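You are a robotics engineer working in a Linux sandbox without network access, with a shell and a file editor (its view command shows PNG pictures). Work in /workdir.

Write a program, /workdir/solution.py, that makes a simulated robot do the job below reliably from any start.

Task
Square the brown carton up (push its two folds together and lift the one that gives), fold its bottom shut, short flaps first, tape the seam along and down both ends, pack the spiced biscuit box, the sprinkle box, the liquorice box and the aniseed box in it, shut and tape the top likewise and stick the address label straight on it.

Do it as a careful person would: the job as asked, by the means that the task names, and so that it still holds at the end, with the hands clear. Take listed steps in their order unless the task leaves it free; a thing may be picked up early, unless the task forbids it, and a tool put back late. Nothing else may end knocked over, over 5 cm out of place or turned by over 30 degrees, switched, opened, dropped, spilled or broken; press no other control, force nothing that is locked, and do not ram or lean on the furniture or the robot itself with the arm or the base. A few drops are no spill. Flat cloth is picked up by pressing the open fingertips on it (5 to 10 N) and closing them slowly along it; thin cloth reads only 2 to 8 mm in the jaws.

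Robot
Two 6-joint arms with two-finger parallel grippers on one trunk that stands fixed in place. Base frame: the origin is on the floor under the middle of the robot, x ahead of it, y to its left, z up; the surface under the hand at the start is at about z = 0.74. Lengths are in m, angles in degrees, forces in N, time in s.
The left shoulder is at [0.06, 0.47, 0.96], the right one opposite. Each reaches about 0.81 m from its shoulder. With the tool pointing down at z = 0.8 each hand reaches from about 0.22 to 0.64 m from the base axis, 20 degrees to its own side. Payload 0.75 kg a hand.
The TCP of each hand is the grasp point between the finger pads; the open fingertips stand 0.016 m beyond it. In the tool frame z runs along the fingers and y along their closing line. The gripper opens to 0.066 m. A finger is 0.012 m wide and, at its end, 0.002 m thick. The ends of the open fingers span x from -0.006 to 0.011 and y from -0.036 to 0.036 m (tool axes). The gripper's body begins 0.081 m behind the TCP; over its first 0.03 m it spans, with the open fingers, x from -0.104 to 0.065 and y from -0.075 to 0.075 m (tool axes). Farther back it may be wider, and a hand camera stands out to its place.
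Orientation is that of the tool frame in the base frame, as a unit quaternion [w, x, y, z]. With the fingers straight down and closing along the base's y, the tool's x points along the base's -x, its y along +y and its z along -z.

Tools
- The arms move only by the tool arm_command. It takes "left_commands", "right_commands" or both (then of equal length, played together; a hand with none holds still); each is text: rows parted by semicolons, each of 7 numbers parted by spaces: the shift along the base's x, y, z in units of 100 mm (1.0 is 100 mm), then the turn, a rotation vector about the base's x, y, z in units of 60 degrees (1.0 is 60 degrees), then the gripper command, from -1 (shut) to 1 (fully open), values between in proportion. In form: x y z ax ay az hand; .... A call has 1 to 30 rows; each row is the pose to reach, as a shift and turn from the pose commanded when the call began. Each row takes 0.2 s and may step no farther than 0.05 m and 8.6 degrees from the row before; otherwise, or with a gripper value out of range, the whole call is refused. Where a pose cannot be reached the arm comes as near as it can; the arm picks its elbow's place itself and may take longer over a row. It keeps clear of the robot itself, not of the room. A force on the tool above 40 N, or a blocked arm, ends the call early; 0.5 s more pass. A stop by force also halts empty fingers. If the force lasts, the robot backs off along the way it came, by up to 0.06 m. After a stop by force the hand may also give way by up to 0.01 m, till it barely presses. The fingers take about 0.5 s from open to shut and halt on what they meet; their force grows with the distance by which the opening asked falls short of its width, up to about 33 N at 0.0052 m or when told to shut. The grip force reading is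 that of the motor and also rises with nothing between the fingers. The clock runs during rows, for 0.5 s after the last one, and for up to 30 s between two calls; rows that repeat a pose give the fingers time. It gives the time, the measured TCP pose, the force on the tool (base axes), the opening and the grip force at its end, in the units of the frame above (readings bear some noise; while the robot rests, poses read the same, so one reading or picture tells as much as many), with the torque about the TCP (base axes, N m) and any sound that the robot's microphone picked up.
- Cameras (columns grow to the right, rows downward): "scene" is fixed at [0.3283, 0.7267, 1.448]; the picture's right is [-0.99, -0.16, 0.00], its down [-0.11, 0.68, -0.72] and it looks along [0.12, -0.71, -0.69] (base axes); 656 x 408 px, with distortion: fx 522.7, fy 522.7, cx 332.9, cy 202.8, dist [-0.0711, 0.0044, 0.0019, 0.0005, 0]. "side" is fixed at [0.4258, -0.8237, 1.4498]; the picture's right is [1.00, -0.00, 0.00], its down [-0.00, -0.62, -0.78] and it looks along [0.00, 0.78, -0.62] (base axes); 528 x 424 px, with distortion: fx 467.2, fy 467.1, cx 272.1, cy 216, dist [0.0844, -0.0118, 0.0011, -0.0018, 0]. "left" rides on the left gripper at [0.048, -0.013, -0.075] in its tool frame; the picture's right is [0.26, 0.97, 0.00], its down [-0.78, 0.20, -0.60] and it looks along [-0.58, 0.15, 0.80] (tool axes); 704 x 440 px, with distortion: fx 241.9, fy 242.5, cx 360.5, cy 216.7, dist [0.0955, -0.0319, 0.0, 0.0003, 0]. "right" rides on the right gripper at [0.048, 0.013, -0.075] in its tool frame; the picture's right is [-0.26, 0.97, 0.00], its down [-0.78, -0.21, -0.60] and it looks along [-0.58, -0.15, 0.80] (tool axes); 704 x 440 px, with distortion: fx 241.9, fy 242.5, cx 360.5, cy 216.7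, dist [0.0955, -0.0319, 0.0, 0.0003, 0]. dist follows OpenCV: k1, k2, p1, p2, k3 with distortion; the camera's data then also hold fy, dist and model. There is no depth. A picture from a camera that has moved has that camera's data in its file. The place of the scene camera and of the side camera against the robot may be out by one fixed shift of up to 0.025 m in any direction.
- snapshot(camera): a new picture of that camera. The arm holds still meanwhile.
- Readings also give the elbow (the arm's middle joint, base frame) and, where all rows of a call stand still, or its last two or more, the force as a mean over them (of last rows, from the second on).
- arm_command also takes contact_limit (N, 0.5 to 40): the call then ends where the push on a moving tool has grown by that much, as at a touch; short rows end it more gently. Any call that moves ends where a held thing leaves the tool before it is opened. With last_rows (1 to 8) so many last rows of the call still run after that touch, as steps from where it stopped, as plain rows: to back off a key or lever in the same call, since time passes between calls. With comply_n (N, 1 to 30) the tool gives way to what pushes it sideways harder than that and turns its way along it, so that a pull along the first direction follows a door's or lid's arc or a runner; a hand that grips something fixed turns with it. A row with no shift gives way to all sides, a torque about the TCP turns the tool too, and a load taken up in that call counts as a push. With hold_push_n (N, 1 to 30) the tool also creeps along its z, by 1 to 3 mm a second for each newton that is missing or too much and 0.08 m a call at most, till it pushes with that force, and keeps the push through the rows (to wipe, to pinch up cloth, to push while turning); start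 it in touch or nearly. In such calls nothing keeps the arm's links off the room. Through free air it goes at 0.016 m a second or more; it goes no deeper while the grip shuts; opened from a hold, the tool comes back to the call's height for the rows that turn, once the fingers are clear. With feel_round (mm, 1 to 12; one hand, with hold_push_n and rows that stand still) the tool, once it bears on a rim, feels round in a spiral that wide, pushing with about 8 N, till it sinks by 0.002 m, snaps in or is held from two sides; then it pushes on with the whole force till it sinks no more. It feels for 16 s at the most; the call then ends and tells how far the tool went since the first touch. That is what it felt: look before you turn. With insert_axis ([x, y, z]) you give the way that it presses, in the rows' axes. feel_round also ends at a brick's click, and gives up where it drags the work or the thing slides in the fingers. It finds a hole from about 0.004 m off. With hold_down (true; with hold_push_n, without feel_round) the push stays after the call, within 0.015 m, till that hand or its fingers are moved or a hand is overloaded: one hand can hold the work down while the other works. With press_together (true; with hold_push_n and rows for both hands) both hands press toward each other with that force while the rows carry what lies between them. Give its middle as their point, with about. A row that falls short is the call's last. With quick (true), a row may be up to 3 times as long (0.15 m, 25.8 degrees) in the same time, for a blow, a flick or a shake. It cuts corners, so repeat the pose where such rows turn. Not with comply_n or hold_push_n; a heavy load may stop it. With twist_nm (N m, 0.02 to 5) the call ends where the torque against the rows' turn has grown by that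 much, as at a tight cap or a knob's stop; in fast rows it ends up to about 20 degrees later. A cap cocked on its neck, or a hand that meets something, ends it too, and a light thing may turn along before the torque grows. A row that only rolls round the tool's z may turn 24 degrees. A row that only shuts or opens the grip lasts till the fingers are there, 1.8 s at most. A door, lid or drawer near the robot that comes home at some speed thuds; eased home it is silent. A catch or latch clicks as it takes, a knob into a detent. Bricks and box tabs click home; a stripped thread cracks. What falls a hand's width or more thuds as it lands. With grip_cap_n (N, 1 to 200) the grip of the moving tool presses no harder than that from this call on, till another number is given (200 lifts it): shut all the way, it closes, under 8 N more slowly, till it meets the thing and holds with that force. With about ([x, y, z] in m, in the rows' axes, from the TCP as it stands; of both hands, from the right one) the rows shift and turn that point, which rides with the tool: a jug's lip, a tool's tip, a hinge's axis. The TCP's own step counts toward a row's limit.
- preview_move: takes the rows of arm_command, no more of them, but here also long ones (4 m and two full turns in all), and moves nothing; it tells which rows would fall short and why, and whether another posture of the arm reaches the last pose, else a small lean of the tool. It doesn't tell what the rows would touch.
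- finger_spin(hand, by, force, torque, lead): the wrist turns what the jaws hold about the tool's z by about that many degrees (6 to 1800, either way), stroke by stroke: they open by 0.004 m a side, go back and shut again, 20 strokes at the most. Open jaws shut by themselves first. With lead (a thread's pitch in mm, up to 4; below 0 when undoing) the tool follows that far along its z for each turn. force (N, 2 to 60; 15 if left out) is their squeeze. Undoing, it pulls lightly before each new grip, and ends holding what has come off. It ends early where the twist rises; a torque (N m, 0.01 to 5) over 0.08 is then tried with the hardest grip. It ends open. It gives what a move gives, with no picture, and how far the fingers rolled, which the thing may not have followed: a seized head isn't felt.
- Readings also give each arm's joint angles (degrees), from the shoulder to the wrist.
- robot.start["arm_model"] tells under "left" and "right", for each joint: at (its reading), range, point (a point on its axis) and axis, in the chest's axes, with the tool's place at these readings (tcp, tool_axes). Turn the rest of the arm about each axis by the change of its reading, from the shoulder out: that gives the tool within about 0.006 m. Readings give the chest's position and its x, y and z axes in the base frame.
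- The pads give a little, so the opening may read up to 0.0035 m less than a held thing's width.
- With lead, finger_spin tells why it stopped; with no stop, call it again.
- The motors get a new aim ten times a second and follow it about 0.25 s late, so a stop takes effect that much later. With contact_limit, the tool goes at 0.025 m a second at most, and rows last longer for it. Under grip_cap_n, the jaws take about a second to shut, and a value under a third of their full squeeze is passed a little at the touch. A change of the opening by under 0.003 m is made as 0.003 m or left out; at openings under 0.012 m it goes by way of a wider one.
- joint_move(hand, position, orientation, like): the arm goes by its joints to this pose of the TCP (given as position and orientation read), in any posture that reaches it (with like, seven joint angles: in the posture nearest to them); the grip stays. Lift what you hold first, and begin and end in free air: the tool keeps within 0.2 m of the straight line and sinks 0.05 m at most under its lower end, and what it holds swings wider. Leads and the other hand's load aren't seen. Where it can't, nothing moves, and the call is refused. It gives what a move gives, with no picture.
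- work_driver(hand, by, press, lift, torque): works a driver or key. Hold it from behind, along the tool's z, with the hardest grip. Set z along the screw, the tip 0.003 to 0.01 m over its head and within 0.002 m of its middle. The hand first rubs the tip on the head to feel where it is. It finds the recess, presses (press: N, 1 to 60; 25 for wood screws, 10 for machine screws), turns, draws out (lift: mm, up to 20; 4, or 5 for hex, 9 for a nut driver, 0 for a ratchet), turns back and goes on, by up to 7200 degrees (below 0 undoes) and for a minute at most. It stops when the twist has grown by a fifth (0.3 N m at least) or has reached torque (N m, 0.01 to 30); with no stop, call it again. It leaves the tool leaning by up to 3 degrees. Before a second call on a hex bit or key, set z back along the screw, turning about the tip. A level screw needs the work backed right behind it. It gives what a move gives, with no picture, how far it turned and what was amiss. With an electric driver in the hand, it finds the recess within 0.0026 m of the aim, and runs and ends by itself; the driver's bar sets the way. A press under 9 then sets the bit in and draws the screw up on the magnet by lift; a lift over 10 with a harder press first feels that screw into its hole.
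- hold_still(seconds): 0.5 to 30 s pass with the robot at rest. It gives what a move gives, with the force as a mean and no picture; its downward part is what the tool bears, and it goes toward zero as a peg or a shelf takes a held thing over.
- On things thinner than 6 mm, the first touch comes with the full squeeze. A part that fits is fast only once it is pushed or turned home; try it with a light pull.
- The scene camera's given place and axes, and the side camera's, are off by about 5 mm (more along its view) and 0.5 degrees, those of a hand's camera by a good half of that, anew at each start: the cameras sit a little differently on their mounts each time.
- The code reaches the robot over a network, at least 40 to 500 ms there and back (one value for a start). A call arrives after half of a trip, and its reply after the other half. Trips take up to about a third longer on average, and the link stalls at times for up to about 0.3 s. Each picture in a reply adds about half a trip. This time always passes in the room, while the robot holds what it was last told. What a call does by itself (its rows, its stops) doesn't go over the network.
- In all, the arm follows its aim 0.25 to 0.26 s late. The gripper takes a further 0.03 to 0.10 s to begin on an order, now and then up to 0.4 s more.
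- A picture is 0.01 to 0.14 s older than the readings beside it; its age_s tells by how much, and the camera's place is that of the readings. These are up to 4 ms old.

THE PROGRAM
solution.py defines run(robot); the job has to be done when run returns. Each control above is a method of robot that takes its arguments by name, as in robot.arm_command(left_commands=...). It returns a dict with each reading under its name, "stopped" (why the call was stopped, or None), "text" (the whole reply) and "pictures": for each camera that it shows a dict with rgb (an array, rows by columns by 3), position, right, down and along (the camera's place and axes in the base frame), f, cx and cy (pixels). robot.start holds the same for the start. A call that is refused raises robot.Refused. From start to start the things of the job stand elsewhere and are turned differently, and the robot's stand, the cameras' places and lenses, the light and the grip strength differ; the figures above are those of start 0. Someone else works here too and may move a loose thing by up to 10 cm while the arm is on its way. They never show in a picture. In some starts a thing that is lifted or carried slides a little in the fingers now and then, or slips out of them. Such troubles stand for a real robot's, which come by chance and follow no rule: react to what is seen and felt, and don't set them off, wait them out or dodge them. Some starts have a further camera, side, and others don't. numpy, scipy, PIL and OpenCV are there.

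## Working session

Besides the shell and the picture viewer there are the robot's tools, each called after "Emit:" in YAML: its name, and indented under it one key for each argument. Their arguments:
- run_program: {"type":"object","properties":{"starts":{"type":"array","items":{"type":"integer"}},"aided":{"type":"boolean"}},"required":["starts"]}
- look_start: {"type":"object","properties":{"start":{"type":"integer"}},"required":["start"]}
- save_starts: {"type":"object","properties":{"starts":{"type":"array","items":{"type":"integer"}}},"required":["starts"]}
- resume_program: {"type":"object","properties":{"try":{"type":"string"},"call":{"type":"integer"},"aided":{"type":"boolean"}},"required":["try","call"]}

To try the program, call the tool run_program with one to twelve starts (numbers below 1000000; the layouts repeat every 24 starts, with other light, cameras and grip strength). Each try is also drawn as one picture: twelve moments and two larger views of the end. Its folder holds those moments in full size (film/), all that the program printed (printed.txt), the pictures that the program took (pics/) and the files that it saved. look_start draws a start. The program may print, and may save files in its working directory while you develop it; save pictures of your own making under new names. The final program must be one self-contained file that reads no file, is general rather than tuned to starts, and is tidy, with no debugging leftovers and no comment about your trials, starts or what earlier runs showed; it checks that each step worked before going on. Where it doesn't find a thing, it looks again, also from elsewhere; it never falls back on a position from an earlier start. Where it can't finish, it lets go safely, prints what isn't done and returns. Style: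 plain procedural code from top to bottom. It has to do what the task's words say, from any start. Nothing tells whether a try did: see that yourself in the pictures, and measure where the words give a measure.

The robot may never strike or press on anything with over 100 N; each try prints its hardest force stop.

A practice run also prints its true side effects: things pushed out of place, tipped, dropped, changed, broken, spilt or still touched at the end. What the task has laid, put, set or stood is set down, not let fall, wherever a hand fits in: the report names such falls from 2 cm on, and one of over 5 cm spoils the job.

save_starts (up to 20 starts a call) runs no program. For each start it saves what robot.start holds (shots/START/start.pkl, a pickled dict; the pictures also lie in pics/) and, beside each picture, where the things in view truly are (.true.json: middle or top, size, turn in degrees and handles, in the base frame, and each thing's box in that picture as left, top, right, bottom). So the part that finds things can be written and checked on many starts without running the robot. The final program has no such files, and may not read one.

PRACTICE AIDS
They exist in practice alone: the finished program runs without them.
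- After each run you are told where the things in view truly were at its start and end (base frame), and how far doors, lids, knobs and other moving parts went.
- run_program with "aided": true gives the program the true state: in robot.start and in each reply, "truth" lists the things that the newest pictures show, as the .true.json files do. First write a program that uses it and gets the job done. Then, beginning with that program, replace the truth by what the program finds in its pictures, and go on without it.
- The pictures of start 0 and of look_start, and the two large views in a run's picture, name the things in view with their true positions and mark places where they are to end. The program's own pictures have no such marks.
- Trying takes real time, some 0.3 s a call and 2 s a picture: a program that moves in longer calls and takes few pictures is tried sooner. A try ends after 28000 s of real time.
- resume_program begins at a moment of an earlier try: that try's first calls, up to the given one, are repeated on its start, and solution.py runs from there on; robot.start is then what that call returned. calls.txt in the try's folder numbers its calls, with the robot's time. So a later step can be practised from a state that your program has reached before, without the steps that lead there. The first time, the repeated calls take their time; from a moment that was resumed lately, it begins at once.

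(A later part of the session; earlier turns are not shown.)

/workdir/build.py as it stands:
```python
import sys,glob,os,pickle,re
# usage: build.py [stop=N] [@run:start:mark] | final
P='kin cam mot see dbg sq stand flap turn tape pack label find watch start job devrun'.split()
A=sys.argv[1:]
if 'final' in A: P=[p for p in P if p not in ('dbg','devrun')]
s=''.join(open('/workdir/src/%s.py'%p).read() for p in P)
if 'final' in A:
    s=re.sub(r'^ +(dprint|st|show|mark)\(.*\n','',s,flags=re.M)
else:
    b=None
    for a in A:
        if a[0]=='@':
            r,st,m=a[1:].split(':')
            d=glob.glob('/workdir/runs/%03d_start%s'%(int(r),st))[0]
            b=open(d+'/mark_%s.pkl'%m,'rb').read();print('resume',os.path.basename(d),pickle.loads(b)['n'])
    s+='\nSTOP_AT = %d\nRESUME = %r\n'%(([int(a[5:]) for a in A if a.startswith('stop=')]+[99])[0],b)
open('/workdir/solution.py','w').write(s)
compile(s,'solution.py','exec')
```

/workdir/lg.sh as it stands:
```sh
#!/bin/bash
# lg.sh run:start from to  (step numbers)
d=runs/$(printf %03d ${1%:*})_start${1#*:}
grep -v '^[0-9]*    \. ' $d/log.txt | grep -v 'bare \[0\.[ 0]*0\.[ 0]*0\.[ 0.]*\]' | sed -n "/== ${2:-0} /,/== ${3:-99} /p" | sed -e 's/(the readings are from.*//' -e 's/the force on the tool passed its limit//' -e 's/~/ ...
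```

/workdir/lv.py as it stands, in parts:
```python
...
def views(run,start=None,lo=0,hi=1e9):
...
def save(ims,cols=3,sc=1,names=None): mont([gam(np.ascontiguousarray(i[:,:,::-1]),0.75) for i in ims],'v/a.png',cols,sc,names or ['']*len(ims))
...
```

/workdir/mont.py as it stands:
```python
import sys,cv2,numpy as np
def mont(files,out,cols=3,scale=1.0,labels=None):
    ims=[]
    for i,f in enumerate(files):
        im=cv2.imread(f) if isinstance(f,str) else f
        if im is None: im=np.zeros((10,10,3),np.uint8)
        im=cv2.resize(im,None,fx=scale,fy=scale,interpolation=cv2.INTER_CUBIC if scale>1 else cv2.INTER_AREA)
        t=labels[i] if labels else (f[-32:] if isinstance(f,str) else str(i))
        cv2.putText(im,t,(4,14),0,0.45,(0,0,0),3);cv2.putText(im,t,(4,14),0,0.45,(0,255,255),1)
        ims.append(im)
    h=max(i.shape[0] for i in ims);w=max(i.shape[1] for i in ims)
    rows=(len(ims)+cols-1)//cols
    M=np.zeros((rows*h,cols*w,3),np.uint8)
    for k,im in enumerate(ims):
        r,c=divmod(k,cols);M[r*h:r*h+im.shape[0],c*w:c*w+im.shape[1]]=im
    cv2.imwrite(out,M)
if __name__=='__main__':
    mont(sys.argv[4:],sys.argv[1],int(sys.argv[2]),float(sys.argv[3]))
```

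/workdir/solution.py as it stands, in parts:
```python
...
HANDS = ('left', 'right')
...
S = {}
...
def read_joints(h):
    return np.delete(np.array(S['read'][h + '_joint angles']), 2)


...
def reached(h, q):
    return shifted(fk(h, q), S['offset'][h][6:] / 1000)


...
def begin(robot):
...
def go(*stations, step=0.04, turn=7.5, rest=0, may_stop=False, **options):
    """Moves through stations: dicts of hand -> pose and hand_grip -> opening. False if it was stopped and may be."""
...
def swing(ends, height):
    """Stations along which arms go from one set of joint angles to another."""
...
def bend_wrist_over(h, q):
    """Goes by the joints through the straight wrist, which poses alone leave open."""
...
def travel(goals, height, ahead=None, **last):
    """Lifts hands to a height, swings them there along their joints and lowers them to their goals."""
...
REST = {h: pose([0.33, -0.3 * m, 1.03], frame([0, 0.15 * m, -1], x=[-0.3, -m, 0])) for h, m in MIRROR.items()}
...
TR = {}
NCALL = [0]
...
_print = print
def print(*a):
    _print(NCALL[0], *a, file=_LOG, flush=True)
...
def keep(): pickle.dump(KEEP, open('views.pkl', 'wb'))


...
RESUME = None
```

```bash
cd /workdir; ls -l --time-style=full-iso runs/103_start*/solution.py runs/103_start*/log.txt runs/103_start*/mark_0.pkl | awk '{print $7,$9}'; ./lg.sh 103:18 7 | head -90
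```

```text
07:44:52.782198943 runs/103_start0/log.txt
07:38:36.643143779 runs/103_start0/mark_0.pkl
07:38:35.364322725 runs/103_start0/solution.py
07:58:47.174229439 runs/103_start1/log.txt
07:38:36.136529859 runs/103_start1/mark_0.pkl
07:38:34.794713189 runs/103_start1/solution.py
07:57:33.162226734 runs/103_start18/log.txt
07:38:36.490658228 runs/103_start18/mark_0.pkl
07:38:35.247080852 runs/103_start18/solution.py
08:06:32.650246452 runs/103_start2/log.txt
07:38:36.320890258 runs/103_start2/mark_0.pkl
07:38:35.045768714 runs/103_start2/solution.py
145 == 7 fold the bottom shut t=249
153 grasp 2.2 | C[276 -100 877] y-74 t90 w78 L0 R-0 F1 B-0 F[-2 6 0][0 0 1]
154 sq | C[276 -100 877] y-74 t90 w84 L0 R1 F1 B-0 F[-1 4 0][4 2 -1]
155 first | C[276 -101 877] y-74 t90 w92 L0 R30 F1 B-0 F[-1 5 0][4 3 -1]
156 R90 | C[277 -100 876] y-73 t90 w92 L0 R76 F1 B-0 F[-1 4 0][-3 -6 4]
157 Rmax | C[266 -105 876] y-81 t90 w86 L0 R142 F-0 B-3 F[0 -2 0][0 14 8]
159 Rrest | C[272 -104 876] y-75 t90 w88 L0 R80 F1 B-3 F[2 -6 0][5 5 0]
164 watch q0.88 tall [362 -77] y15 a-0 [1 -2 2 83] ERR -1 2 y-0.2 | C[272 -104 876] y-75 t90 w88 L0 R80 F1 B-3 F[-5 2 -4][-1 1 -3]
169 bare [0.01 0. 0. 0. ] | C[272 -104 876] y-75 t90 w88 L0 R80 F1 B-3 F[1 0 3][0 0 2]
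172 grasp 2.5 | C[274 -104 877] y-75 t90 w87 L0 R80 F1 B-3 F[0 0 3][-3 -2 -1]
173 L | C[281 -105 877] y-77 t90 w87 L71 R80 F-0 B-3 F[2 -1 14][-3 -4 -1]
174 L | C[277 -104 877] y-75 t90 w88 L96 R80 F-0 B-3 F[0 0 6][-2 -1 0]
175 near | C[277 -102 876] y-76 t90 w88 L98 R85 F46 B-3 F[1 0 6][-5 -2 3]
178 far | C[272 -110 876] y-73 t90 w89 L89 R89 F49 B82 F[3 0 8][-5 -3 3]
182 both | C[273 -109 876] y-71 t90 w88 L90 R90 F89 B87 F[2 0 6][-1 1 6]
183 rest | C[272 -112 876] y-70 t90 w88 L89 R89 F45 B51 F[-5 5 -1][4 3 0]
188 watch q0.88 tall [360 -79] y21 a-0 [46 53 80 83] ERR -1 1 y0.2 | C[272 -112 876] y-70 t90 w88 L89 R89 F45 B51 F[0 -1 -3][-6 0 -3]
188 == 8 tape the bottom t=339
195 caged | C[275 -109 876] y-69 t90 w88 L89 R89 F45 B51 F[-5 7 0][-4 -5 0]
196 shoved | C[337 -163 876] y-42 t90 w88 L89 R89 F45 B51 F[4 -3 -2][-6 -1 0]
202 watch q0.93 tall [403 -99] y48 a-1 [46 51 79 80] ERR -1 -2 y-0.2 | C[337 -164 876] y-42 t90 w88 L89 R89 F45 B51 F[-6 3 -3][-6 1 -3]
207 search tape gun 0.97 | C[337 -164 876] y-42 t90 w88 L89 R89 F45 B51 F[-5 2 -2][5 1 3]
214 gun 0.95 4 | C[337 -164 876] y-42 t90 w88 L89 R89 F45 B51 F[-2 1 -1][1 0 2]
217 grasp 22.0 | C[337 -164 876] y-42 t90 w88 L89 R89 F45 B51 F[-2 1 -1][-2 0 0]
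219 Trouble: it found no way there; nothing moved
231 watch q0.94 tall [403 -99] y48 a-1 [46 51 77 79] ERR -1 -2 y-0.2 | C[337 -164 876] y-42 t90 w88 L89 R89 F45 B51 F[-5 3 -3][-5 0 -3]
236 search tape gun 0.97 | C[337 -164 876] y-42 t90 w88 L89 R89 F45 B51 F[-5 1 -2][6 1 2]
242 gun 0.97 2 | C[337 -164 876] y-42 t90 w88 L89 R89 F45 B51 F[-2 1 -1][0 0 2]
244 grasp 22.0 | C[337 -164 876] y-42 t90 w88 L89 R89 F45 B51 F[-2 0 0][-3 2 4]
249 held 0.87 | C[337 -164 876] y-42 t90 w88 L89 R89 F45 B51 F[1 -1 2][-8 -2 -8]
322 Trouble: it found no way there; nothing moved
326 STOP stopped in row 3 (right hand): the held thing left the tool; the commanded pose is now the measured one
332 watch q0.94 tall [402 -98] y48 a-1 [90 87 88 87] ERR -2 -1 y-0.2 | C[337 -164 876] y-42 t90 w88 L90 R90 F90 B90 F[-6 2 -3][-6 0 -3]
332 == 9 turn the carton over t=596
340 caged | C[337 -163 876] y-42 t90 w88 L90 R90 F90 B90 F[-4 5 1][-5 -2 -1]
341 shoved | C[306 -22 876] y-88 t90 w88 L90 R90 F90 B90 F[-10 8 -1][-2 -5 0]
347 watch q0.91 tall [399 -16] y1 a-2 [88 89 86 84] ERR -1 4 y-1.0 | C[306 -22 876] y-88 t90 w88 L90 R90 F90 B90 F[8 -2 1][-4 0 -1]
348 MOVED since 332 blue tape gun [0.378, -0.44, 0.767] [0.371, -0.45, 0.767] 128.0 127.0
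357 pinched | C[321 -19 876] y-88 t90 w88 L90 R90 F90 B90 F[-6 14 6][-6 -14 2]
358 carried | C[361 32 742] y-89 t0 w88 L90 R90 F90 B90 F[-1 22 15][-6 -28 10]
363 MOVED since 350 blue tape gun [0.369, -0.452, 0.767] [0.364, -0.461, 0.767] 126.0 125.0
368 watch q0.89 lying [358 40] y-1 a88 [91 91 88 88] ERR 0 4 y-0.2 | C[353 34 742] y-91 t0 w88 L90 R90 F90 B90 F[-6 1 -2][-6 -1 -2]
377 bare [0. 0. 0. 0.01] | C[353 34 742] y-91 t0 w88 L90 R90 F90 B90 F[-4 1 3][-2 -2 2]
378 pinched | C[368 40 744] y-88 t1 w88 L90 R90 F90 B90 F[-8 19 7][-4 -18 6]
379 carried | C[489 34 792] y-90 t90 w88 L90 R90 F90 B90 F[-4 26 11][-5 -27 11]
383 MOVED since 372 blue tape gun [0.361, -0.466, 0.767] [0.354, -0.474, 0.767] 124.0 123.0
389 watch q0.86 squat [399 35] y-1 a4 [2 1 3 2] ERR 1 4 y0.1 | C[482 33 792] y-91 t90 w88 L90 R90 F90 B90 F[-6 0 -2][-4 -1 0]
389 == 10 pack the spiced biscuit box t=714
394 box spiced biscuit box left 0.95 3 | C[482 33 792] y-91 t90 w88 L0 R0 F1 B1 F[1 0 2][-2 0 -1]
398 gripped 53.3 9.0 | C[482 33 792] y-91 t90 w88 L0 R0 F1 B1 F[0 2 3][-2 0 0]
405 bare [0. 0. 0.01 0.02] | C[482 33 792] y-91 t90 w88 L0 R0 F1 B1 F[-4 4 -3][-2 -1 1]
406 low | C[482 33 792] y-91 t90 w88 L0 R0 F1 B1 F[1 -1 1][-1 0 0]
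407 down | C[482 33 792] y-91 t90 w88 L0 R0 F1 B1 F[1 -2 2][0 0 0]
410 == 11 pack the sprinkle box t=753
415 watch q0.85 squat [399 34] y-1 a4 [1 1 3 3] ERR 1 4 y-0.1 | C[482 33 792] y-91 t90 w88 L0 R0 F1 B0 F[6 -1 2][-4 -2 -1]
420 box sprinkle box left 0.90 1 | C[482 33 792] y-91 t90 w88 L0 R0 F1 B0 F[1 0 1][-2 -2 0]
425 gripped 54.4 9.2 | C[482 33 792] y-91 t90 w88 L0 R0 F1 B0 F[2 0 4][-1 -1 -1]
432 bare [0.01 0. 0.01 0.02] | C[482 33 792] y-91 t90 w88 L0 R0 F1 B0 F[-7 8 -4][-1 0 0]
433 low | C[482 33 792] y-91 t90 w88 L0 R0 F1 B0 F[1 -2 0][-2 0 -1]
434 down | C[482 33 792] y-91 t90 w88 L0 R0 F1 B0 F[-2 3 1][0 -1 -1]
437 == 12 pack the liquorice box t=793
442 watch q0.86 squat [403 34] y-1 a3 [2 1 3 3] ERR 1 2 y-0.3 | C[486 32 792] y-91 t90 w88 L0 R0 F1 B0 F[7 -1 1][-2 -1 -1]
447 box liquorice box left 0.87 4 | C[486 32 792] y-91 t90 w88 L0 R0 F1 B0 F[-4 2 1][-1 1 1]
451 gripped 49.3 9.6 | C[486 32 792] y-91 t90 w88 L0 R0 F1 B0 F[3 0 3][-1 -1 0]
458 bare [0. 0. 0.01 0.01] | C[486 32 792] y-91 t90 w88 L0 R0 F1 B0 F[0 2 -4][0 0 1]
459 low | C[486 32 792] y-91 t90 w88 L0 R0 F1 B0 F[0 -1 1][0 0 1]
460 down | C[486 32 792] y-91 t90 w88 L0 R0 F1 B0 F[1 -1 2][-1 0 0]
463 == 13 pack the aniseed box t=833
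468 watch q0.86 squat [403 33] y-1 a4 [1 1 3 3] ERR 1 2 y-0.2 | C[486 32 792] y-91 t90 w88 L0 R0 F1 B-0 F[7 -2 1][-7 -1 -2]
473 box aniseed box left 0.94 5 | C[486 32 792] y-91 t90 w88 L0 R0 F1 B-0 F[2 0 2][-5 -1 -1]
477 gripped 44.3 9.3 | C[486 32 792] y-91 t90 w88 L0 R0 F1 B-0 F[2 -1 3][-2 0 0]
484 bare [0. 0. 0.01 0.01] | C[486 32 792] y-91 t90 w88 L0 R0 F1 B-0 F[-7 7 -3][-2 -1 0]
485 low | C[486 32 792] y-91 t90 w88 L0 R0 F1 B-0 F[1 -2 0][-3 -1 0]
486 down | C[486 32 792] y-91 t90 w88 L0 R0 F1 B-0 F[2 -2 1][-2 0 0]
489 == 14 fold the top shut t=872
494 watch q0.87 squat [403 33] y-1 a4 [1 1 3 3] ERR 1 3 y-0.2 | C[486 32 792] y-91 t90 w88 L0 R0 F1 B-0 F[7 -1 1][2 2 0]
499 bare [0. 0. 0. 0.01] | C[486 32 792] y-91 t90 w88 L0 R0 F1 B-0 F[0 0 3][1 0 2]
503 grasp 2.5 | C[486 32 792] y-91 t90 w88 L-4 R0 F1 B1 F[0 0 7][0 0 1]
504 R90 | C[487 33 792] y-91 t90 w88 L-4 R73 F1 B1 F[0 0 6][-5 -12 6]
505 Rmax | C[487 32 792] y-91 t90 w88 L-4 R172 F1 B1 F[1 -2 5][5 12 -2]
507 Rrest | C[487 32 792] y-91 t90 w88 L-2 R94 F1 B1 F[4 -2 -1][5 5 -2]
512 watch q0.87 squat [404 33] y-1 a3 [3 2 2 85] ERR -0 2 y-0.1 | C[487 32 792] y-91 t90 w88 L-2 R94 F1 B1 F[-6 0 -1][5 2 1]
517 bare [0. 0. 0. 0.01] | C[487 32 792] y-91 t90 w88 L-2 R94 F1 B1 F[1 1 3][1 0 1]
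520 grasp 2.5 | C[487 32 792] y-91 t90 w88 L-2 R94 F1 B2 F[0 0 1][-3 -3 1]
521 MOVED since 520 spiced biscuit [0.441, 0.073, 0.767] [0.47, 0.04, 0.767] 89.0 78.0
521 MOVED since 520 sprinkle box [0.356, 0.075, 0.767] [0.387, 0.059, 0.767] 90.0 79.0
521 MOVED since 520 liquorice box [0.444, 0.074, 0.802] [0.474, 0.04, 0.802] 89.0 78.0
521 MOVED since 520 aniseed box [0.359, 0.07, 0.803] [0.39, 0.053, 0.803] -91.0 -102.0
521 L | C[508 -9 792] y-102 t90 w88 L2 R94 F1 B4 F[1 14 8][-3 -10 5]
522 near | C[507 -11 792] y-102 t90 w88 L2 R94 F-7 B49 F[3 12 7][-14 -20 7]
```

```bash
cd /workdir; ./lg.sh 103:2 5 | grep -v 'caged\|shoved\| low \| down \|gripped\|pinched\|carried\|  box \|bare' | W=130 cut -c1-135 | head -120
```

```text
49 == 5 square the carton up t=100
54 watch q0.89 lying [405 -66] y-0 a4 [2 0 -2 5] ERR 1 2 y-0.2 | C[400 -65 742] y-90 t0 w2 L0 R-0 F0 B0 F[-7 5 -3][-3 2 -2]
66 dragged -8 6 | C[374 41 742] y-88 t0 w2 L0 R-0 F0 B0 F[4 -6 11][-2 -11 15]
72 watch q0.94 lying [379 40] y1 a3 [2 0 -2 5] ERR 1 1 y-0.5 | C[374 42 742] y-88 t0 w2 L0 R-0 F0 B0 F[-1 1 -3][-1 0 -2]
104 half | C[379 46 744] y-88 t1 w50 L0 R-0 F0 B0 F[3 2 -2][-3 -8 2]
107 103 | C[356 -86 746] y-88 t2 w102 L0 R-0 F0 B0 F[2 2 0][-2 -3 19]
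109 142 | C[363 -97 742] y-90 t0 w135 L0 R-0 F0 B0 F[1 -1 -3][-1 -6 34]
117 watch q0.95 lying [360 -147] y0 a83 [0 0 -2 2] ERR -1 -3 y0.4 | C[357 -141 742] y-90 t0 w83 L-0 R-0 F0 B0 F[-4 2 -2][-5 1 -1]
117 == 6 stand the carton on end t=214
123 flap 3.0 | C[345 -131 747] y-92 t5 w78 L-0 R-0 F0 B-15 F[-1 1 1][0 -1 -2]
130 watch q0.90 tall [344 -103] y19 a-8 [-2 -2 1 -1] ERR -1 2 y-1.0 | C[255 -120 876] y-70 t90 w81 L0 R-0 F-1 B-2 F[1 -1 -2][7 0 3]
130 == 7 fold the bottom shut t=240
138 grasp 2.5 | C[256 -119 877] y-71 t90 w81 L0 R-0 F-1 B-2 F[-1 5 0][0 0 2]
139 sq | C[256 -120 877] y-71 t90 w86 L0 R0 F-1 B-2 F[-2 5 0][6 2 0]
140 first | C[256 -120 877] y-71 t90 w91 L0 R31 F-1 B-2 F[-1 3 1][0 0 -2]
141 R90 | C[258 -119 876] y-70 t90 w92 L0 R76 F-1 B-2 F[0 5 0][-3 -7 4]
142 Rmax | C[248 -125 876] y-78 t90 w86 L0 R142 F-1 B-5 F[1 -4 0][0 13 8]
144 Rrest | C[256 -122 876] y-72 t90 w88 L0 R88 F-1 B-4 F[2 -6 0][4 4 0]
149 watch q0.91 tall [344 -100] y17 a-1 [-2 -4 1 85] ERR -1 1 y-0.9 | C[256 -122 876] y-72 t90 w88 L0 R88 F-1 B-4 F[-5 3 -3][-1 0 -3]
156 grasp 2.5 | C[256 -122 876] y-72 t90 w88 L0 R80 F-1 B-4 F[1 0 2][0 -1 5]
157 L | C[264 -122 876] y-76 t90 w87 L74 R80 F-2 B-4 F[-2 2 13][1 -4 5]
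158 L | C[262 -122 876] y-75 t90 w88 L95 R80 F-2 B-4 F[0 0 6][1 -2 4]
159 near | C[263 -121 876] y-75 t90 w88 L96 R85 F47 B-4 F[0 -1 7][-4 -1 2]
162 far | C[255 -132 876] y-70 t90 w89 L88 R88 F50 B39 F[8 3 19][-4 -6 0]
166 both | C[247 -130 876] y-68 t90 w88 L90 R90 F90 B78 F[3 -1 6][-2 0 7]
167 rest | C[247 -137 876] y-65 t90 w88 L88 R88 F46 B45 F[-3 3 -2][5 2 0]
172 watch q0.83 tall [330 -104] y24 a-1 [47 46 82 85] ERR -2 1 y-0.7 | C[247 -137 876] y-65 t90 w88 L88 R88 F46 B45 F[5 -4 2][-5 1 -2]
172 == 8 tape the bottom t=333
185 watch q0.88 tall [385 -100] y48 a-1 [47 46 85 86] ERR -2 -1 y-0.4 | C[322 -160 876] y-42 t90 w88 L88 R88 F45 B45 F[-6 3 -3][-6 0 -4
190 search tape gun 0.99 | C[322 -160 876] y-42 t90 w88 L88 R88 F45 B45 F[-4 1 -1][5 0 2]
195 gun 0.98 3 | C[322 -160 876] y-42 t90 w88 L88 R88 F45 B45 F[-2 2 -1][-2 1 2]
199 grasp 22.0 | C[322 -160 876] y-42 t90 w88 L88 R88 F45 B45 F[-2 1 -1][2 0 -1]
203 held 0.79 | C[322 -160 876] y-42 t90 w88 L88 R88 F45 B45 F[2 0 2][-8 -2 -9]
283 watch q0.86 tall [385 -101] y48 a-1 [87 86 86 87] ERR -1 -2 y-0.3 | C[322 -160 876] y-42 t90 w88 L90 R90 F90 B90 F[-5 3 -3][-5 1 -2
283 == 9 turn the carton over t=538
296 watch q0.85 tall [381 -18] y2 a-1 [87 87 85 85] ERR 0 2 y-0.8 | C[288 -19 876] y-87 t90 w88 L90 R90 F90 B90 F[7 -2 1][-6 0 -2]
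317 watch q0.85 lying [339 35] y-0 a88 [91 90 85 88] ERR -1 3 y-0.2 | C[336 36 742] y-90 t0 w88 L90 R90 F90 B90 F[-3 1 -1][-5 -1 -1]
338 watch q0.90 squat [379 32] y-0 a2 [1 2 -1 -1] ERR 2 2 y-0.1 | C[461 37 792] y-90 t90 w88 L90 R90 F90 B90 F[-4 0 -2][-7 0 -3]
338 == 10 pack the spiced biscuit box t=657
343 box spiced biscuit box left 0.92 5 | C[461 37 792] y-90 t90 w88 L-0 R0 F1 B1 F[1 0 3][-3 -1 -1]
358 == 11 pack the sprinkle box t=695
363 watch q0.90 squat [379 32] y-0 a2 [0 2 -3 -1] ERR 2 2 y0.0 | C[461 37 792] y-90 t90 w88 L-0 R0 F1 B1 F[5 -1 1][-5 -2 -2]
368 box sprinkle box left 0.93 3 | C[461 37 792] y-90 t90 w88 L-0 R0 F1 B1 F[0 0 2][-4 -2 -2]
385 == 12 pack the liquorice box t=740
390 watch q0.90 squat [383 32] y-0 a2 [0 2 -3 -1] ERR 2 2 y-0.2 | C[465 36 792] y-90 t90 w88 L-0 R0 F1 B1 F[6 -1 1][0 0 -1]
395 box liquorice box right 0.88 3 | C[465 36 792] y-90 t90 w88 L-0 R-1 F-6 B1 F[4 -1 0][-1 -2 13]
396 MOVED since 395 spiced biscuit [0.42, 0.079, 0.767] [0.425, 0.078, 0.774] 90.0 92.0
396 MOVED since 395 sprinkle box [0.334, 0.079, 0.767] [0.34, 0.075, 0.791] 89.0 91.0
397 MOVED since 396 spiced biscuit [0.425, 0.078, 0.774] [0.418, 0.078, 0.767] 92.0 92.0
397 MOVED since 396 sprinkle box [0.34, 0.075, 0.791] [0.332, 0.074, 0.767] 91.0 91.0
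398 STOP stopped in row 2 (right hand): at 44 N 
401 MOVED since 400 sprinkle box [0.334, 0.075, 0.775] [0.336, 0.069, 0.767] 91.0 94.0
408 watch q0.88 squat [388 22] y6 a1 [0 -15 1 -3] ERR 3 -0 y-0.3 | C[469 36 792] y-84 t90 w88 L-0 R-1 F-16 B1 F[-6 0 -1][-6 -1 -2]
416 MOVED since 415 spiced biscuit [0.428, 0.076, 0.767] [0.417, 0.08, 0.767] 95.0 90.0
416 MOVED since 415 sprinkle box [0.342, 0.067, 0.767] [0.33, 0.078, 0.767] 94.0 89.0
422 watch q0.91 squat [375 31] y1 a2 [1 -11 0 0] ERR 2 2 y-0.4 | C[458 36 792] y-89 t90 w88 L1 R1 F-11 B1 F[5 -1 1][-6 -3 -2]
427 box liquorice box right 0.91 4 | C[458 36 792] y-89 t90 w88 L1 R1 F-11 B1 F[4 -2 0][2 0 2]
445 == 13 pack the aniseed box t=838
450 watch q0.91 squat [375 30] y1 a2 [-2 -11 0 0] ERR 1 2 y-0.4 | C[458 36 792] y-89 t90 w88 L1 R1 F-11 B-2 F[-5 0 -1][6 2 0]
455 box aniseed box left 0.93 3 | C[458 36 792] y-89 t90 w88 L1 R1 F-11 B-2 F[1 0 2][5 2 -1]
470 == 14 fold the top shut t=877
475 watch q0.89 squat [375 30] y1 a2 [-2 -11 0 1] ERR 2 2 y-0.4 | C[458 36 792] y-89 t90 w88 L1 R1 F-11 B-2 F[5 -1 2][2 1 -1]
484 grasp 2.5 | C[456 36 792] y-89 t90 w88 L-2 R1 F-12 B-1 F[1 0 4][0 1 2]
485 R90 | C[456 36 792] y-89 t90 w88 L-2 R80 F-12 B-1 F[2 -1 5][-4 -8 4]
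486 Rmax | C[454 33 792] y-90 t90 w88 L-2 R172 F-12 B-2 F[1 -1 3][5 13 0]
488 Rrest | C[454 33 792] y-90 t90 w88 L-1 R94 F-12 B-2 F[2 -2 0][5 6 -1]
493 watch q0.90 squat [372 29] y-0 a2 [-2 -11 0 85] ERR 2 2 y-0.3 | C[454 33 792] y-90 t90 w88 L-1 R94 F-12 B-2 F[-5 0 -1][6 2 1]
502 grasp 2.5 | C[454 33 792] y-90 t90 w88 L-1 R94 F-12 B-1 F[-1 1 1][0 -1 4]
503 MOVED since 502 spiced biscuit [0.414, 0.076, 0.767] [0.421, 0.07, 0.767] 89.0 87.0
503 MOVED since 502 liquorice box [0.412, 0.068, 0.802] [0.419, 0.062, 0.802] -93.0 -95.0
503 L | C[460 25 792] y-93 t90 w88 L102 R94 F-12 B-1 F[2 -1 6][-1 0 3]
504 near | C[460 26 792] y-92 t90 w88 L102 R94 F-12 B48 F[0 -1 6][-5 -4 3]
507 STOP stopped in row 25 (left hand): at 46 N 
511 MOVED since 510 spiced biscuit [0.411, 0.075, 0.767] [0.419, 0.074, 0.767] 90.0 97.0
511 MOVED since 510 sprinkle box [0.325, 0.073, 0.767] [0.334, 0.063, 0.767] 89.0 96.0
511 MOVED since 510 liquorice box [0.409, 0.066, 0.802] [0.418, 0.066, 0.802] -91.0 -85.0
511 MOVED since 510 aniseed box [0.323, 0.07, 0.803] [0.332, 0.059, 0.803] -89.0 -82.0
517 watch q0.79 squat [386 21] y7 a2 [14 -7 7 83] ERR 3 2 y-0.6 | C[466 37 792] y-82 t90 w89 L85 R94 F17 B27 F[-4 2 -1][-5 -1 -2]
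526 grasp 2.7 | C[466 37 792] y-82 t90 w89 L85 R94 F17 B16 F[0 1 6][0 0 2]
527 R90 | C[466 37 792] y-82 t90 w89 L85 R94 F17 B16 F[0 1 5][-5 -6 0]
528 STOP stopped in row 12 (right hand): at 42 N 
538 watch q0.89 squat [386 21] y7 a2 [20 16 9 83] ERR 3 2 y-0.5 | C[467 37 792] y-82 t90 w89 L85 R94 F16 B21 F[-6 1 -1][-6 -1 -2]
547 grasp 2.5 | C[466 37 792] y-82 t90 w89 L85 R94 F16 B20 F[0 0 0][-4 -3 1]
548 L | C[466 37 792] y-82 t90 w89 L84 R94 F15 B21 F[-4 4 15][-2 -3 0]
549 L | C[466 37 792] y-82 t90 w89 L84 R94 F16 B21 F[-3 4 15][-2 -3 0]
550 L | C[466 37 792] y-82 t90 w89 L86 R94 F16 B21 F[-7 7 21][-2 -3 0]
551 L | C[466 37 792] y-82 t90 w89 L86 R94 F16 B21 F[-6 9 28][-2 -2 0]
552 near | C[467 36 792] y-82 t90 w89 L103 R94 F17 B49 F[0 0 13][-9 -6 2]
555 far | C[467 37 792] y-82 t90 w89 L88 R94 F41 B49 F[8 5 29][-6 -5 2]
559 both | C[467 37 792] y-82 t90 w89 L90 R94 F84 B89 F[3 -1 6][-1 0 4]
560 rest | C[467 37 792] y-82 t90 w89 L88 R94 F48 B46 F[-4 3 0][5 4 -2]
565 watch q0.85 squat [386 20] y7 a1 [48 50 80 85] ERR 2 -1 y-0.6 | C[467 37 792] y-82 t90 w89 L88 R94 F48 B46 F[1 0 -2][-1 -1 -3]
565 == 15 tape the top t=1050
566 TEXT right hand out of reach, approached as far as the arm can: row 20 (row 20: the arm can't take that pose from this posture; sho
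573 MOVED since 572 liquorice box [0.419, 0.066, 0.802] [0.39, -0.039, 0.802] -85.0 -47.0
573 MOVED since 572 aniseed box [0.333, 0.06, 0.803] [0.326, -0.096, 0.803] -82.0 -44.0
579 watch q0.92 squat [388 -99] y46 a2 [47 49 81 79] ERR -1 1 y-0.6 | C[444 -31 792] y-43 t90 w89 L88 R94 F48 B46 F[-6 2 -1][-6 1 -2]
584 search tape gun 0.99 | C[444 -31 792] y-43 t90 w89 L88 R94 F48 B46 F[-4 2 0][5 1 0]
589 gun 0.99 3 | C[444 -31 792] y-43 t90 w89 L88 R94 F48 B46 F[-3 0 0][-2 0 3]
593 grasp 21.9 | C[444 -31 792] y-43 t90 w89 L88 R94 F48 B46 F[-3 1 0][1 1 2]
597 held 0.90 | C[444 -31 792] y-43 t90 w89 L88 R94 F48 B46 F[1 -1 2][-6 -2 -5]
598 MOVED since 564 spiced biscuit [0.42, 0.074, 0.767] [0.384, -0.031, 0.767] 96.0 135.0
671 watch q0.92 squat [388 -99] y46 a2 [85 87 87 86] ERR -0 1 y-0.6 | C[444 -32 792] y-43 t90 w89 L90 R94 F90 B90 F[-6 3 -2][-5 0 -1]
671 == 16 stick the label on t=1251
686 watch q0.91 squat [381 -61] y22 a2 [86 88 85 85] ERR 0 2 y-0.5 | C[457 -24 792] y-67 t90 w89 L90 R94 F90 B90 F[5 -4 -1][-7 0 -2]
688 label 0.78 | C[457 -24 792] y-67 t90 w89 L90 R94 F90 B90 F[5 -3 0][1 0 2]
699 Trouble: it found no way there; nothing moved
711 watch q0.92 squat [380 -62] y23 a2 [87 87 85 87] ERR -0 2 y-0.4 | C[457 -24 792] y-67 t90 w89 L90 R94 F90 B90 F[-5 2 -2][-5 -1 -1]
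713 label 0.40 | C[457 -24 792] y-67 t90 w89 L90 R94 F90 B90 F[-4 1 0][1 0 3]
718 search label 0.23 | C[457 -24 792] y-67 t90 w89 L90 R94 F90 B90 F[-3 1 0][-2 -1 -3]
723 search label 0.22 | C[457 -24 792] y-67 t90 w89 L90 R94 F90 B90 F[-3 0 0][6 5 2]
728 search label 0.22 | C[457 -24 792] y-67 t90 w89 L90 R94 F90 B90 F[-2 0 0][5 3 1]
733 search label 0.20 | C[457 -24 792] y-67 t90 w89 L90 R94 F90 B90 F[0 0 2][3 3 0]
733 Trouble: the label is not to be seen
743 watch q0.92 squat [380 -61] y22 a2 [87 88 85 86] ERR -0 3 y-0.4 | C[457 -24 792] y-67 t90 w89 L90 R94 F90 B90 F[-4 1 0][-7 -1 -3]
745 label 0.50 | C[457 -24 792] y-67 t90 w89 L90 R94 F90 B90 F[-3 1 -1][1 0 1]
750 search label 0.25 | C[457 -24 792] y-67 t90 w89 L90 R94 F90 B90 F[-3 0 0][0 0 -3]
755 search label 0.26 | C[457 -24 792] y-67 t90 w89 L90 R94 F90 B90 F[-2 1 0][7 5 1]
760 search label 0.23 | C[457 -24 792] y-67 t90 w89 L90 R94 F90 B90 F[-1 1 1][5 2 0]
765 search label 0.20 | C[457 -24 792] y-67 t90 w89 L90 R94 F90 B90 F[0 1 2][3 2 1]
```

```bash
cd /workdir; cat t6.py; cat dry.py | head -70; grep -c joint_move runs/103_start*/calls.txt
```

```text
PARTS='kin cam mot see sq stand flap turn tape pack label find watch start job'.split()
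exec(open('dry.py').read())
import time
W=pickle.load(open('world.pkl','rb'))
def check_carton(): pass
def check_grip(*a): pass
def look_round(): return []
def look(c): return None
def find_box(v,n,near=None): return (*S['boxes'][n],0.9)
def find_gun(v): return S['tape gun'],0.9
def fit_label(*a): return S['label'],0.9
def gun_in_hand(v): return DROOPED,0.9
def search(w,f,near):
    h,T=overlook(np.array([*near[:2],TABLE]));travel({h:T},headroom());return [S[w]]
def look_for_box(n): pass
def carton_state(v): return 0.9,S['maybe'][0]
def push_folds(C,h):
    travel(on_arc(C,3,-0.01),0.88);return True
def press_down(h,T,n): go({h:T})
def lay_tape(E):
    def g(*a): go({'right':gun_at(E,0,*a)},step=0.01,turn=4)
    g(-PAST_END-0.012,-0.08,100);g(-PAST_END+0.03,-0.08,100);g(-PAST_END+0.02,0.03,100);g(-0.04,0,100)
    aside = shifted(on_top(E, 0.05), E[:3, :3] @ [0.03, 0.03, 0])
    R.held['right']=at(inv(DROOPED),GUN)
    go({'left': on_both_flaps(E, 0.05)}, step=0.015)
    travel({'left': aside}, aside[2, 3], {'left': [on_top(E, 0)]}, left_grip=SHUT)
    g(0.085,0.005,100);g(0.085,0.01,60);g(0.085,0.005,25);go({'left':on_top(E,0)});g(END+0.012,0,25);g(END-0.02,-0.075,25);g(END,-0.04,52);g(END+0.04,-0.035,52)
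    go({'right': within_reach('right', gun_at(E, 0, PAST_END + 0.05, 0.05, 52))}, step=0.02);go({'left':aside});R.held.clear()
_sw=swing_round
def swing_round(B,size):
    _sw(B,size);n=[k for k,v in S['boxes'].items() if v[0] is B][0];OUTP.append('nudge')
    h=min(HANDS,key=lambda h:np.linalg.norm(B[:3,3]-SHOULDER[h]));o=(B[:3,3]-SHOULDER[h]);a=np.degrees(np.arctan2(o[1],o[0]));d=(a-yaw_of(B)+90)%180-90
    S['boxes'][n]=level_pose(*B[:2,3],yaw_of(B)+d-np.sign(d)*min(17,abs(d)/2)),size
for s in map(int,sys.argv[2:]) if sys.argv[2:] else W:
    w=W[s];R=Dry();begin(R);t=time.time();OUTP=[]
    S.update({'boxes':{n:(B,BOXES[n]) for n,B in w['B'].items()},'packed':[],'maybe':[],'tape gun':w['G'],'label':w['L'],'held':DROOPED})
    S['table']=np.array([[w['edge'],-0.7],[0.8,-0.7],[0.8,w['left']],[w['edge'],w['left']]],np.float32)
    expect(w['C'],2,STRAIGHT,STRAIGHT);choose_stations(w['edge']);print('==',s,S['shift'][:2],S['stations']['tape top'])
    for what,step,*args in JOB[1:]:
        for k in range(5):
            try:
                if step(*args): break
            except RuntimeError as e: print('  !',what,e);withdraw()
        else: print('  FAIL',what)
        L=R.log
        if L and (sys.argv[1]=='v' or min(e['hh'] for e in L)<0.02 or any(min(e[h][i] for e in L)<m for h in HANDS for i,m in enumerate((3,6,0.006,0.004)))): R.report(what[-16:])
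        R.log=[]
    print('  calls',R.n,'t %.0f'%R.t,'flips',getattr(R,'flips',0),OUTP,'%.0fs'%(time.time()-t),flush=True)
"""kinematic dry run: exec(open('dry.py').read()) after setting PARTS"""
import sys,pickle
import numpy as np
exec(''.join(open('/workdir/src/%s.py'%p).read() for p in PARTS))
np.set_printoptions(precision=3,suppress=True,linewidth=200)
RESUME=None
def box(x,y,z,n=4): return np.array([(a,b,c) for a in np.linspace(*x,n) for b in np.linspace(*y,n) for c in np.linspace(*z,n)])
def hand_cloud(w):
    f=[(x,s*(w/2+y),0.016-d) for d in np.linspace(0,0.085,8) for x in (-0.003-d*0.4*min(1,0.05/(d+1e-9)),0.008+d*0.27) for y in (0,0.002+d*0.4) for s in (1,-1)]
    cyl=[(r*np.cos(a),r*np.sin(a),z) for z,r in ((-0.1,0.033),(-0.12,0.033),(-0.14,0.033),(-0.16,0.035),(-0.18,0.04),(-0.2,0.04),(-0.23,0.035)) for a in np.arange(12)*np.pi/6]
    return np.vstack([f,cyl,box((-0.025,0.025),(-0.075,0.075),(-0.095,-0.075),7),box((0.03,0.063),(-0.025,0.025),(-0.1,-0.072)),box((-0.12,-0.05),(-0.022,0.022),(-0.14,-0.095),5)])
class Dry:
    class Refused(Exception): pass
    def __init__(s,q=None):
        s.q=q or {'left':np.array([52.3,19,67.7,0.1,94.7,52.1]),'right':np.array([41.6,12.6,89.7,0.1,79.1,41.4])}
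        s.cmd={h:fk(h,s.q[h]+SAG*levers(h,s.q[h])) for h in HANDS};s.w={h:0.066 for h in HANDS};s.t=0;s.n=0;s.log=[];s.start=s.reply();s.start['pictures']={};s.held={}
    def reply(s,text=''):
        r={'time':s.t,'stopped':None,'text':text}
        for h in HANDS:
            T=fk(h,s.q[h]);r.update({h+'_position':T[:3,3],h+'_orientation':to_quat(T[:3,:3]),h+'_joint angles':np.insert(s.q[h],2,0),h+'_ft_force':np.zeros(3),h+'_ft_torque':np.zeros(3),h+'_grip_width':max(s.w[h],0.003),h+'_finger_force':0})
        return r
    def hold_still(s,seconds): s.t+=seconds;return s.reply()
    def joint_move(s,hand,position,orientation,like):
        q=np.delete(like,2);s.cmd[hand]=fk(hand,q);s.q[hand]=q-SAG*levers(hand,q);s.t+=2;s.flips=getattr(s,'flips',0)+1;return s.reply()
    def cloud(s,h):
        T,e,w=fk(h,s.q[h],True)
        ring=np.array([[1,0,0],[-1,0,0],[0,1,0],[0,-1,0],[0,0,1],[0,0,-1]])*0.035
        return np.vstack([at(T,hand_cloud(s.w[h])),*([at(T,s.held[h])] if h in s.held else []),(np.linspace(e,w,10)[:,None]+ring).reshape(-1,3)])
    def arm_command(s,**a):
        from scipy.spatial import cKDTree
        rows={h:np.array([[float(v) for v in r.split()] for r in a[h+'_commands'].split(';')]) for h in HANDS if h+'_commands' in a}
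        A=dict(s.cmd);s.n+=1;bad=''
        for k in range(len(next(iter(rows.values())))):
            for h,R in rows.items():
                r=R[k];T=pose(A[h][:3,3]+r[:3]/10,cv2.Rodrigues(np.radians(r[3:6]*60))[0]@A[h][:3,:3]);s.cmd[h]=T;s.w[h]=(r[6]+1)*0.033
                c=ik(h,T);q0=s.q[h]+SAG*levers(h,s.q[h]);q=min(c,key=lambda q:np.abs(q-q0).sum(),default=None)
                if q is None or np.abs(q-q0).max()>70:
                    bad or print('DRY: %s unreachable/jump call %d row %d'%(h,s.n,k),T[:3,3],q0.round(),None if q is None else q.round());bad='out of reach'
                    if q is None: continue
                s.q[h]=q-SAG*levers(h,q)
            P={h:s.cloud(h) for h in HANDS};e={'n':s.n,'hh':cKDTree(P['left']).query(P['right'])[0].min()}
            for h in HANDS:
                q=s.q[h];p=P[h];w=fk(h,q,True)[2];body=p[64:]
                e[h]=(np.minimum(q-JOINT_LO,JOINT_HI-q).min(),abs(q[4]),0.604-np.linalg.norm(w-SHOULDER[h]),body[:,2].min()-TABLE,np.maximum(p[:,0]-0.15,p[:,2]-0.85).min(),q.copy(),fk(h,q),s.w[h])
            s.log.append(e);s.t+=0.2
        s.t+=1
        return s.reply(bad)
    def report(s,name):
        L=s.log;s.log=[]
        if not L: return
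        print('%-10s calls %d rows %d hand-hand %.0f |'%(name,len({e['n'] for e in L}),len(L),1000*min(e['hh'] for e in L)),*['%s lim %.0f q5 %.0f reach %.0f table %.0f deck %.0f |'%(h[0],*[min(e[h][i] for e in L)*m for i,m in enumerate((1,1,1000,1000,1000))]) for h in HANDS])
        return L
def show(*a): pass
def dprint(*a): pass

def mark(*a): pass
GUN=np.vstack([box((-0.153,-0.02),(-0.027,-0.005),(-0.016,0.016),6),[(0.036+0.055*np.cos(a),0.007+0.055*np.sin(a),z) for a in np.arange(16)*np.pi/8 for z in (-0.029,0,0.029)],box((0.09,0.155),(-0.06,-0.02),(-0.029,0.029))])
def st(*a): pass
runs/103_start0/calls.txt:0
runs/103_start1/calls.txt:12
runs/103_start18/calls.txt:10
runs/103_start2/calls.txt:10
```

```bash
cd /workdir; cat > xb.py <<'EOF'
# experiment build: python3 xb.py file.py [@run:start:mark] ; file.py defines run(robot) or exp()
import sys,subprocess
subprocess.run(['python3','build.py']+sys.argv[2:])
s=open('solution.py').read()+'\n'+open(sys.argv[1]).read()+'''
def run(robot):
    begin(robot)
    for t in robot.start.get('truth', []) or []: TR[t['name']] = dict(t, t=0)
    if RESUME is not None:
        old = pickle.loads(RESUME)
        S.update(old['S']); NCALL[0] = old['n']
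        for k, v in old['TR'].items(): TR.setdefault(k, v)
    try: exp()
    except Exception: print(traceback.format_exc()); _print('crash')
    keep()
'''
open('solution.py','w').write(s);compile(s,'s','exec')
EOF
cat > x.py <<'EOF'
def exp():
    travel(REST, 0.95)
    for h in HANDS:
        for q4, q6, dq in ((0, 0, 8), (50, -30, 8), (-80, 60, 8), (110, -100, 8), (30, 0, 3)):
            a = np.array([10, -10, 80, q4, 24, q6], float)
            go(*swing({h: (S['q'][h], a)}, 0.9), rest=1)
            for sgn in (-1, 1):
                qs = [a * [1, 1, 1, 1, 0, 1] + [0, 0, 0, 0, sgn * k, 0] for k in np.arange(-20, 21, dq)]
                t = S['read']['time']
                ok = go(*[{h: reached(h, q), 'step': 0.05, 'turn': 8.5} for q in qs], rest=1, may_stop=True)
                print(h, ok, qs[-1], read_joints(h).round(), '%.1f' % (S['read']['time'] - t))
                if read_joints(h)[4] * sgn < 0: break
            if read_joints(h)[4] < 0: bend_wrist_over(h, a)
            S['q'][h] = read_joints(h)
EOF
python3 xb.py x.py
```

```text
(no output)
```

Emit:
run_program:
  starts: [18]
  aided: true

```text
start 18: the program ran to its end; ended at 86 s after 31 calls; force stops 0; side effects: none; picture: runs/104_start18/film.png
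truly, at the start (base frame, m): brown carton middle [0.45, 0.035, 0.742], turned -90.0 degrees; spiced biscuit box middle [0.371, 0.256, 0.76], turned 163.0 degrees; brown carton inside top [0.405, 0.035, 0.828], turned -90.0 degrees; sprinkle box middle [0.468, 0.392, 0.76], turned 17.0 degrees; liquorice box middle [0.609, 0.355, 0.755], turned 0.0 degrees; aniseed box middle [0.637, 0.107, 0.756], turned -41.0 degrees; address label middle [0.665, -0.32, 0.815], turned -90.0 degrees; brown carton front bottom flap middle [0.356, 0.035, 0.742], turned to 0.0 degrees (shut 90.0, open 0.0); brown carton back bottom flap middle [0.356, -0.135, 0.752], turned to 0.0 degrees (shut 90.0, open 0.0); brown carton left bottom flap middle [0.36, 0.07, 0.749], turned to 0.0 degrees (shut 90.0, open 0.0); brown carton right bottom flap middle [0.36, -0.17, 0.745], turned to -0.0 degrees (shut 90.0, open 0.0); brown carton back wall middle [0.45, -0.135, 0.752], turned to 178.0 degrees (shut 90.0, open 0.0); brown carton left wall middle [0.45, 0.07, 0.749], turned to 2.0 degrees (shut 90.0, open 0.0); brown carton right wall middle [0.45, -0.17, 0.745], turned to 2.0 degrees (shut 90.0, open 0.0); brown carton left top flap middle [0.54, 0.07, 0.749], turned to 0.0 degrees (shut 90.0, open 0.0); brown carton front top flap middle [0.544, 0.035, 0.742], turned to 0.0 degrees (shut 90.0, open 0.0)
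truly, at the end (base frame, m): brown carton middle [0.45, 0.035, 0.742], turned -90.0 degrees; spiced biscuit box middle [0.371, 0.256, 0.76], turned 163.0 degrees; brown carton inside top [0.405, 0.035, 0.828], turned -90.0 degrees; sprinkle box middle [0.468, 0.392, 0.76], turned 17.0 degrees; liquorice box middle [0.609, 0.355, 0.755], turned 0.0 degrees; aniseed box middle [0.637, 0.107, 0.756], turned -41.0 degrees; address label middle [0.665, -0.32, 0.815], turned -90.0 degrees
truly, parts that move: brown carton front bottom flap turns from 90 (shut) to 0 (open) degrees: 0 at the start, 0 to 0 on the way, 0 at the end; brown carton back bottom flap turns from 90 (shut) to 0 (open) degrees: 0 at the start, 0 to 0 on the way, 0 at the end; brown carton left bottom flap turns from 90 (shut) to 0 (open) degrees: 0 at the start, 0 to 0 on the way, 0 at the end; brown carton right bottom flap turns from 90 (shut) to 0 (open) degrees: -0 at the start, -0 to -0 on the way, -0 at the end; brown carton back wall turns from 90 (shut) to 0 (open) degrees: 178 at the start, 178 to 178 on the way, 178 at the end; brown carton left wall turns from 90 (shut) to 0 (open) degrees: 2 at the start, 2 to 2 on the way, 2 at the end; brown carton right wall turns from 90 (shut) to 0 (open) degrees: 2 at the start, 2 to 2 on the way, 2 at the end; brown carton left top flap turns from 90 (shut) to 0 (open) degrees: 0 at the start, 0 to 0 on the way, 0 at the end
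```

```bash
cd /workdir; cut -c1-330 runs/104_start18/log.txt
```

```text
3 left True [ 10. -10.  80.   0. -20.   0.] [ 10. -11.  80.   2. -20.  -2.] 2.2
4 left True [ 10. -10.  80.   0.  20.   0.] [ 10. -11.  80.  -1.  20.   2.] 2.2
6 left True [ 10. -10.  80.  50. -20. -30.] [ 10. -10.  79.  51. -20. -31.] 2.3
7 left True [ 10. -10.  80.  50.  20. -30.] [ 10. -10.  80.  52.  20. -32.] 2.2
9 left True [ 10. -10.  80. -80. -20.  60.] [ 10. -10.  80. -82. -19.  62.] 2.2
10 left True [ 10. -10.  80. -80.  20.  60.] [ 10. -10.  80. -80.  20.  60.] 2.3
12 left True [  10.  -10.   80.  110.  -20. -100.] [   9.  -10.   80.  112.  -20. -102.] 2.2
13 left True [  10.  -10.   80.  110.   20. -100.] [  10.  -10.   80.  110.   20. -101.] 2.2
15 left True [ 10. -10.  80.  30. -19.   0.] [ 10. -10.  80.  30. -19.  -0.] 3.9
16 left True [ 10. -10.  80.  30.  19.   0.] [ 10. -10.  80.  30.  19.   0.] 3.8
18 right True [ 10. -10.  80.   0. -20.   0.] [ 10. -11.  80.   0. -20.   0.] 2.2
19 right True [ 10. -10.  80.   0.  20.   0.] [ 10. -11.  80.   1.  20.  -1.] 2.2
21 right True [ 10. -10.  80.  50. -20. -30.] [ 10. -10.  80.  50. -21. -30.] 2.2
22 right True [ 10. -10.  80.  50.  20. -30.] [ 10. -10.  80.  48.  20. -29.] 2.2
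24 right True [ 10. -10.  80. -80. -20.  60.] [ 10. -10.  80. -81. -19.  61.] 2.3
25 right True [ 10. -10.  80. -80.  20.  60.] [ 10. -10.  80. -79.  20.  60.] 2.1
27 right True [  10.  -10.   80.  110.  -20. -100.] [ 10. -10.  81. 109. -20. -99.] 2.3
28 right True [  10.  -10.   80.  110.   20. -100.] [  10.  -10.   81.  110.   20. -101.] 2.3
30 right True [ 10. -10.  80.  30. -19.   0.] [ 10. -10.  80.  30. -19.   0.] 3.8
31 right True [ 10. -10.  80.  30.  19.   0.] [ 10. -10.  80.  29.  19.   1.] 3.8
```

```bash
cd /workdir; ./lg.sh 103:1 7 | grep 'watch\|==\|label\|Troub' | cut -c1-70 | tr '\n' ';' | cut -c1-2600; cat > q.py <<'EOF'
from lv import *
V=views(103,1)
print([(v['n'],v['camera'][:2]) for v in V[-24:]])
EOF
python3 q.py
```

```text
147 == 7 fold the bottom shut t=223;165 watch q0.89 tall [338 -90] y20 a-3 [-3 -2 5 85] ERR -3 2 y0.5 | C[;188 watch q0.92 tall [330 -88] y25 a-1 [46 50 84 85] ERR -2 2 y0.3 | C;188 == 8 tape the bottom t=302;201 watch q0.94 tall [386 -100] y47 a-1 [46 47 85 83] ERR -2 -1 y-0.2 ;298 watch q0.92 tall [386 -101] y47 a-1 [88 87 87 87] ERR -4 -1 y-0.3 ;298 == 9 turn the carton over t=468;311 watch q0.87 tall [382 -18] y2 a-1 [87 87 87 84] ERR 1 3 y-0.3 | C[;332 watch q0.91 lying [344 28] y0 a89 [89 88 87 88] ERR 1 -2 y-0.3 | C;354 watch q0.88 squat [379 31] y1 a2 [0 1 -3 0] ERR 2 2 y-0.6 | C[470 ;354 == 10 pack the spiced biscuit box t=569;376 == 11 pack the sprinkle box t=600;381 watch q0.87 squat [379 30] y1 a2 [0 1 -3 0] ERR 2 1 y-0.6 | C[470 ;402 == 12 pack the liquorice box t=633;407 watch q0.88 squat [381 30] y1 a2 [0 1 -3 0] ERR 2 2 y0.4 | C[472 3;429 == 13 pack the aniseed box t=668;434 watch q0.87 squat [381 30] y1 a2 [0 1 -3 0] ERR 2 2 y0.4 | C[472 3;457 == 14 fold the top shut t=702;462 watch q0.87 squat [381 30] y1 a2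 [0 1 -3 0] ERR 2 2 y0.2 | C[472 3;478 watch q0.86 squat [378 25] y-1 a2 [-1 1 -3 85] ERR 3 2 y0.0 | C[46;502 watch q0.89 squat [374 25] y1 a2 [47 49 80 85] ERR 3 1 y-0.2 | C[4;502 == 15 tape the top t=774;509 Trouble: a move was cut short: out of reach;519 watch q0.93 squat [377 10] y11 a1 [46 50 82 86] ERR 2 4 y-0.9 | C[;537 watch q0.92 squat [392 -99] y50 a2 [46 50 79 88] ERR -0 2 y-0.6 | ;634 watch q0.90 squat [392 -100] y51 a1 [86 87 86 87] ERR -1 0 y0.1 | ;634 == 16 stick the label on t=975;648 watch q0.92 squat [381 -64] y23 a2 [88 87 84 86] ERR 1 2 y-0.6 | C;650 label 0.79 | C[465 -30 792] y-67 t90 w89 L90 R93 F90 B90 F[6 -3 1];691 watch q0.93 squat [382 -64] y23 a2 [90 88 83 87] ERR 1 3 y-0.6 | C;
[(558, 'sc'), (559, 'si'), (631, 'le'), (632, 'ri'), (633, 'sc'), (634, 'si'), (637, 'le'), (638, 'ri'), (639, 'sc'), (640, 'si'), (645, 'le'), (646, 'ri'), (647, 'sc'), (648, 'si'), (650, 'ri'), (661, 'ri'), (665, 'le'), (666, 'ri'), (667, 'sc'), (668, 'si'), (688, 'le'), (689, 'ri'), (690, 'sc'), (691, 'si')]
```

```bash
cd /workdir; grep -A1 'TEXT' runs/103_start1/log.txt | cut -c1-400; cat > q.py <<'EOF'
from lv import *
V={v['n']:v for v in views(103,1)}
ns=[295,296,631,632,661,666,688,689,454]
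ns=[n if n in V else min(V,key=lambda k:abs(k-n)) for n in ns]
save([V[n]['rgb'] for n in ns],3,0.8,['%d %s'%(n,V[n]['camera']) for n in ns])
EOF
python3 q.py
```

```text
509   TEXT right hand out of reach, approached as far as the arm can: row 4 (row 4: the arm can't take that pose from this posture; short by 0.016 m and 2.0 degrees)
509   MOVED since 508 spiced biscuit [0.418, 0.066, 0.767] [0.418, 0.052, 0.767] -88.0 -81.0
```

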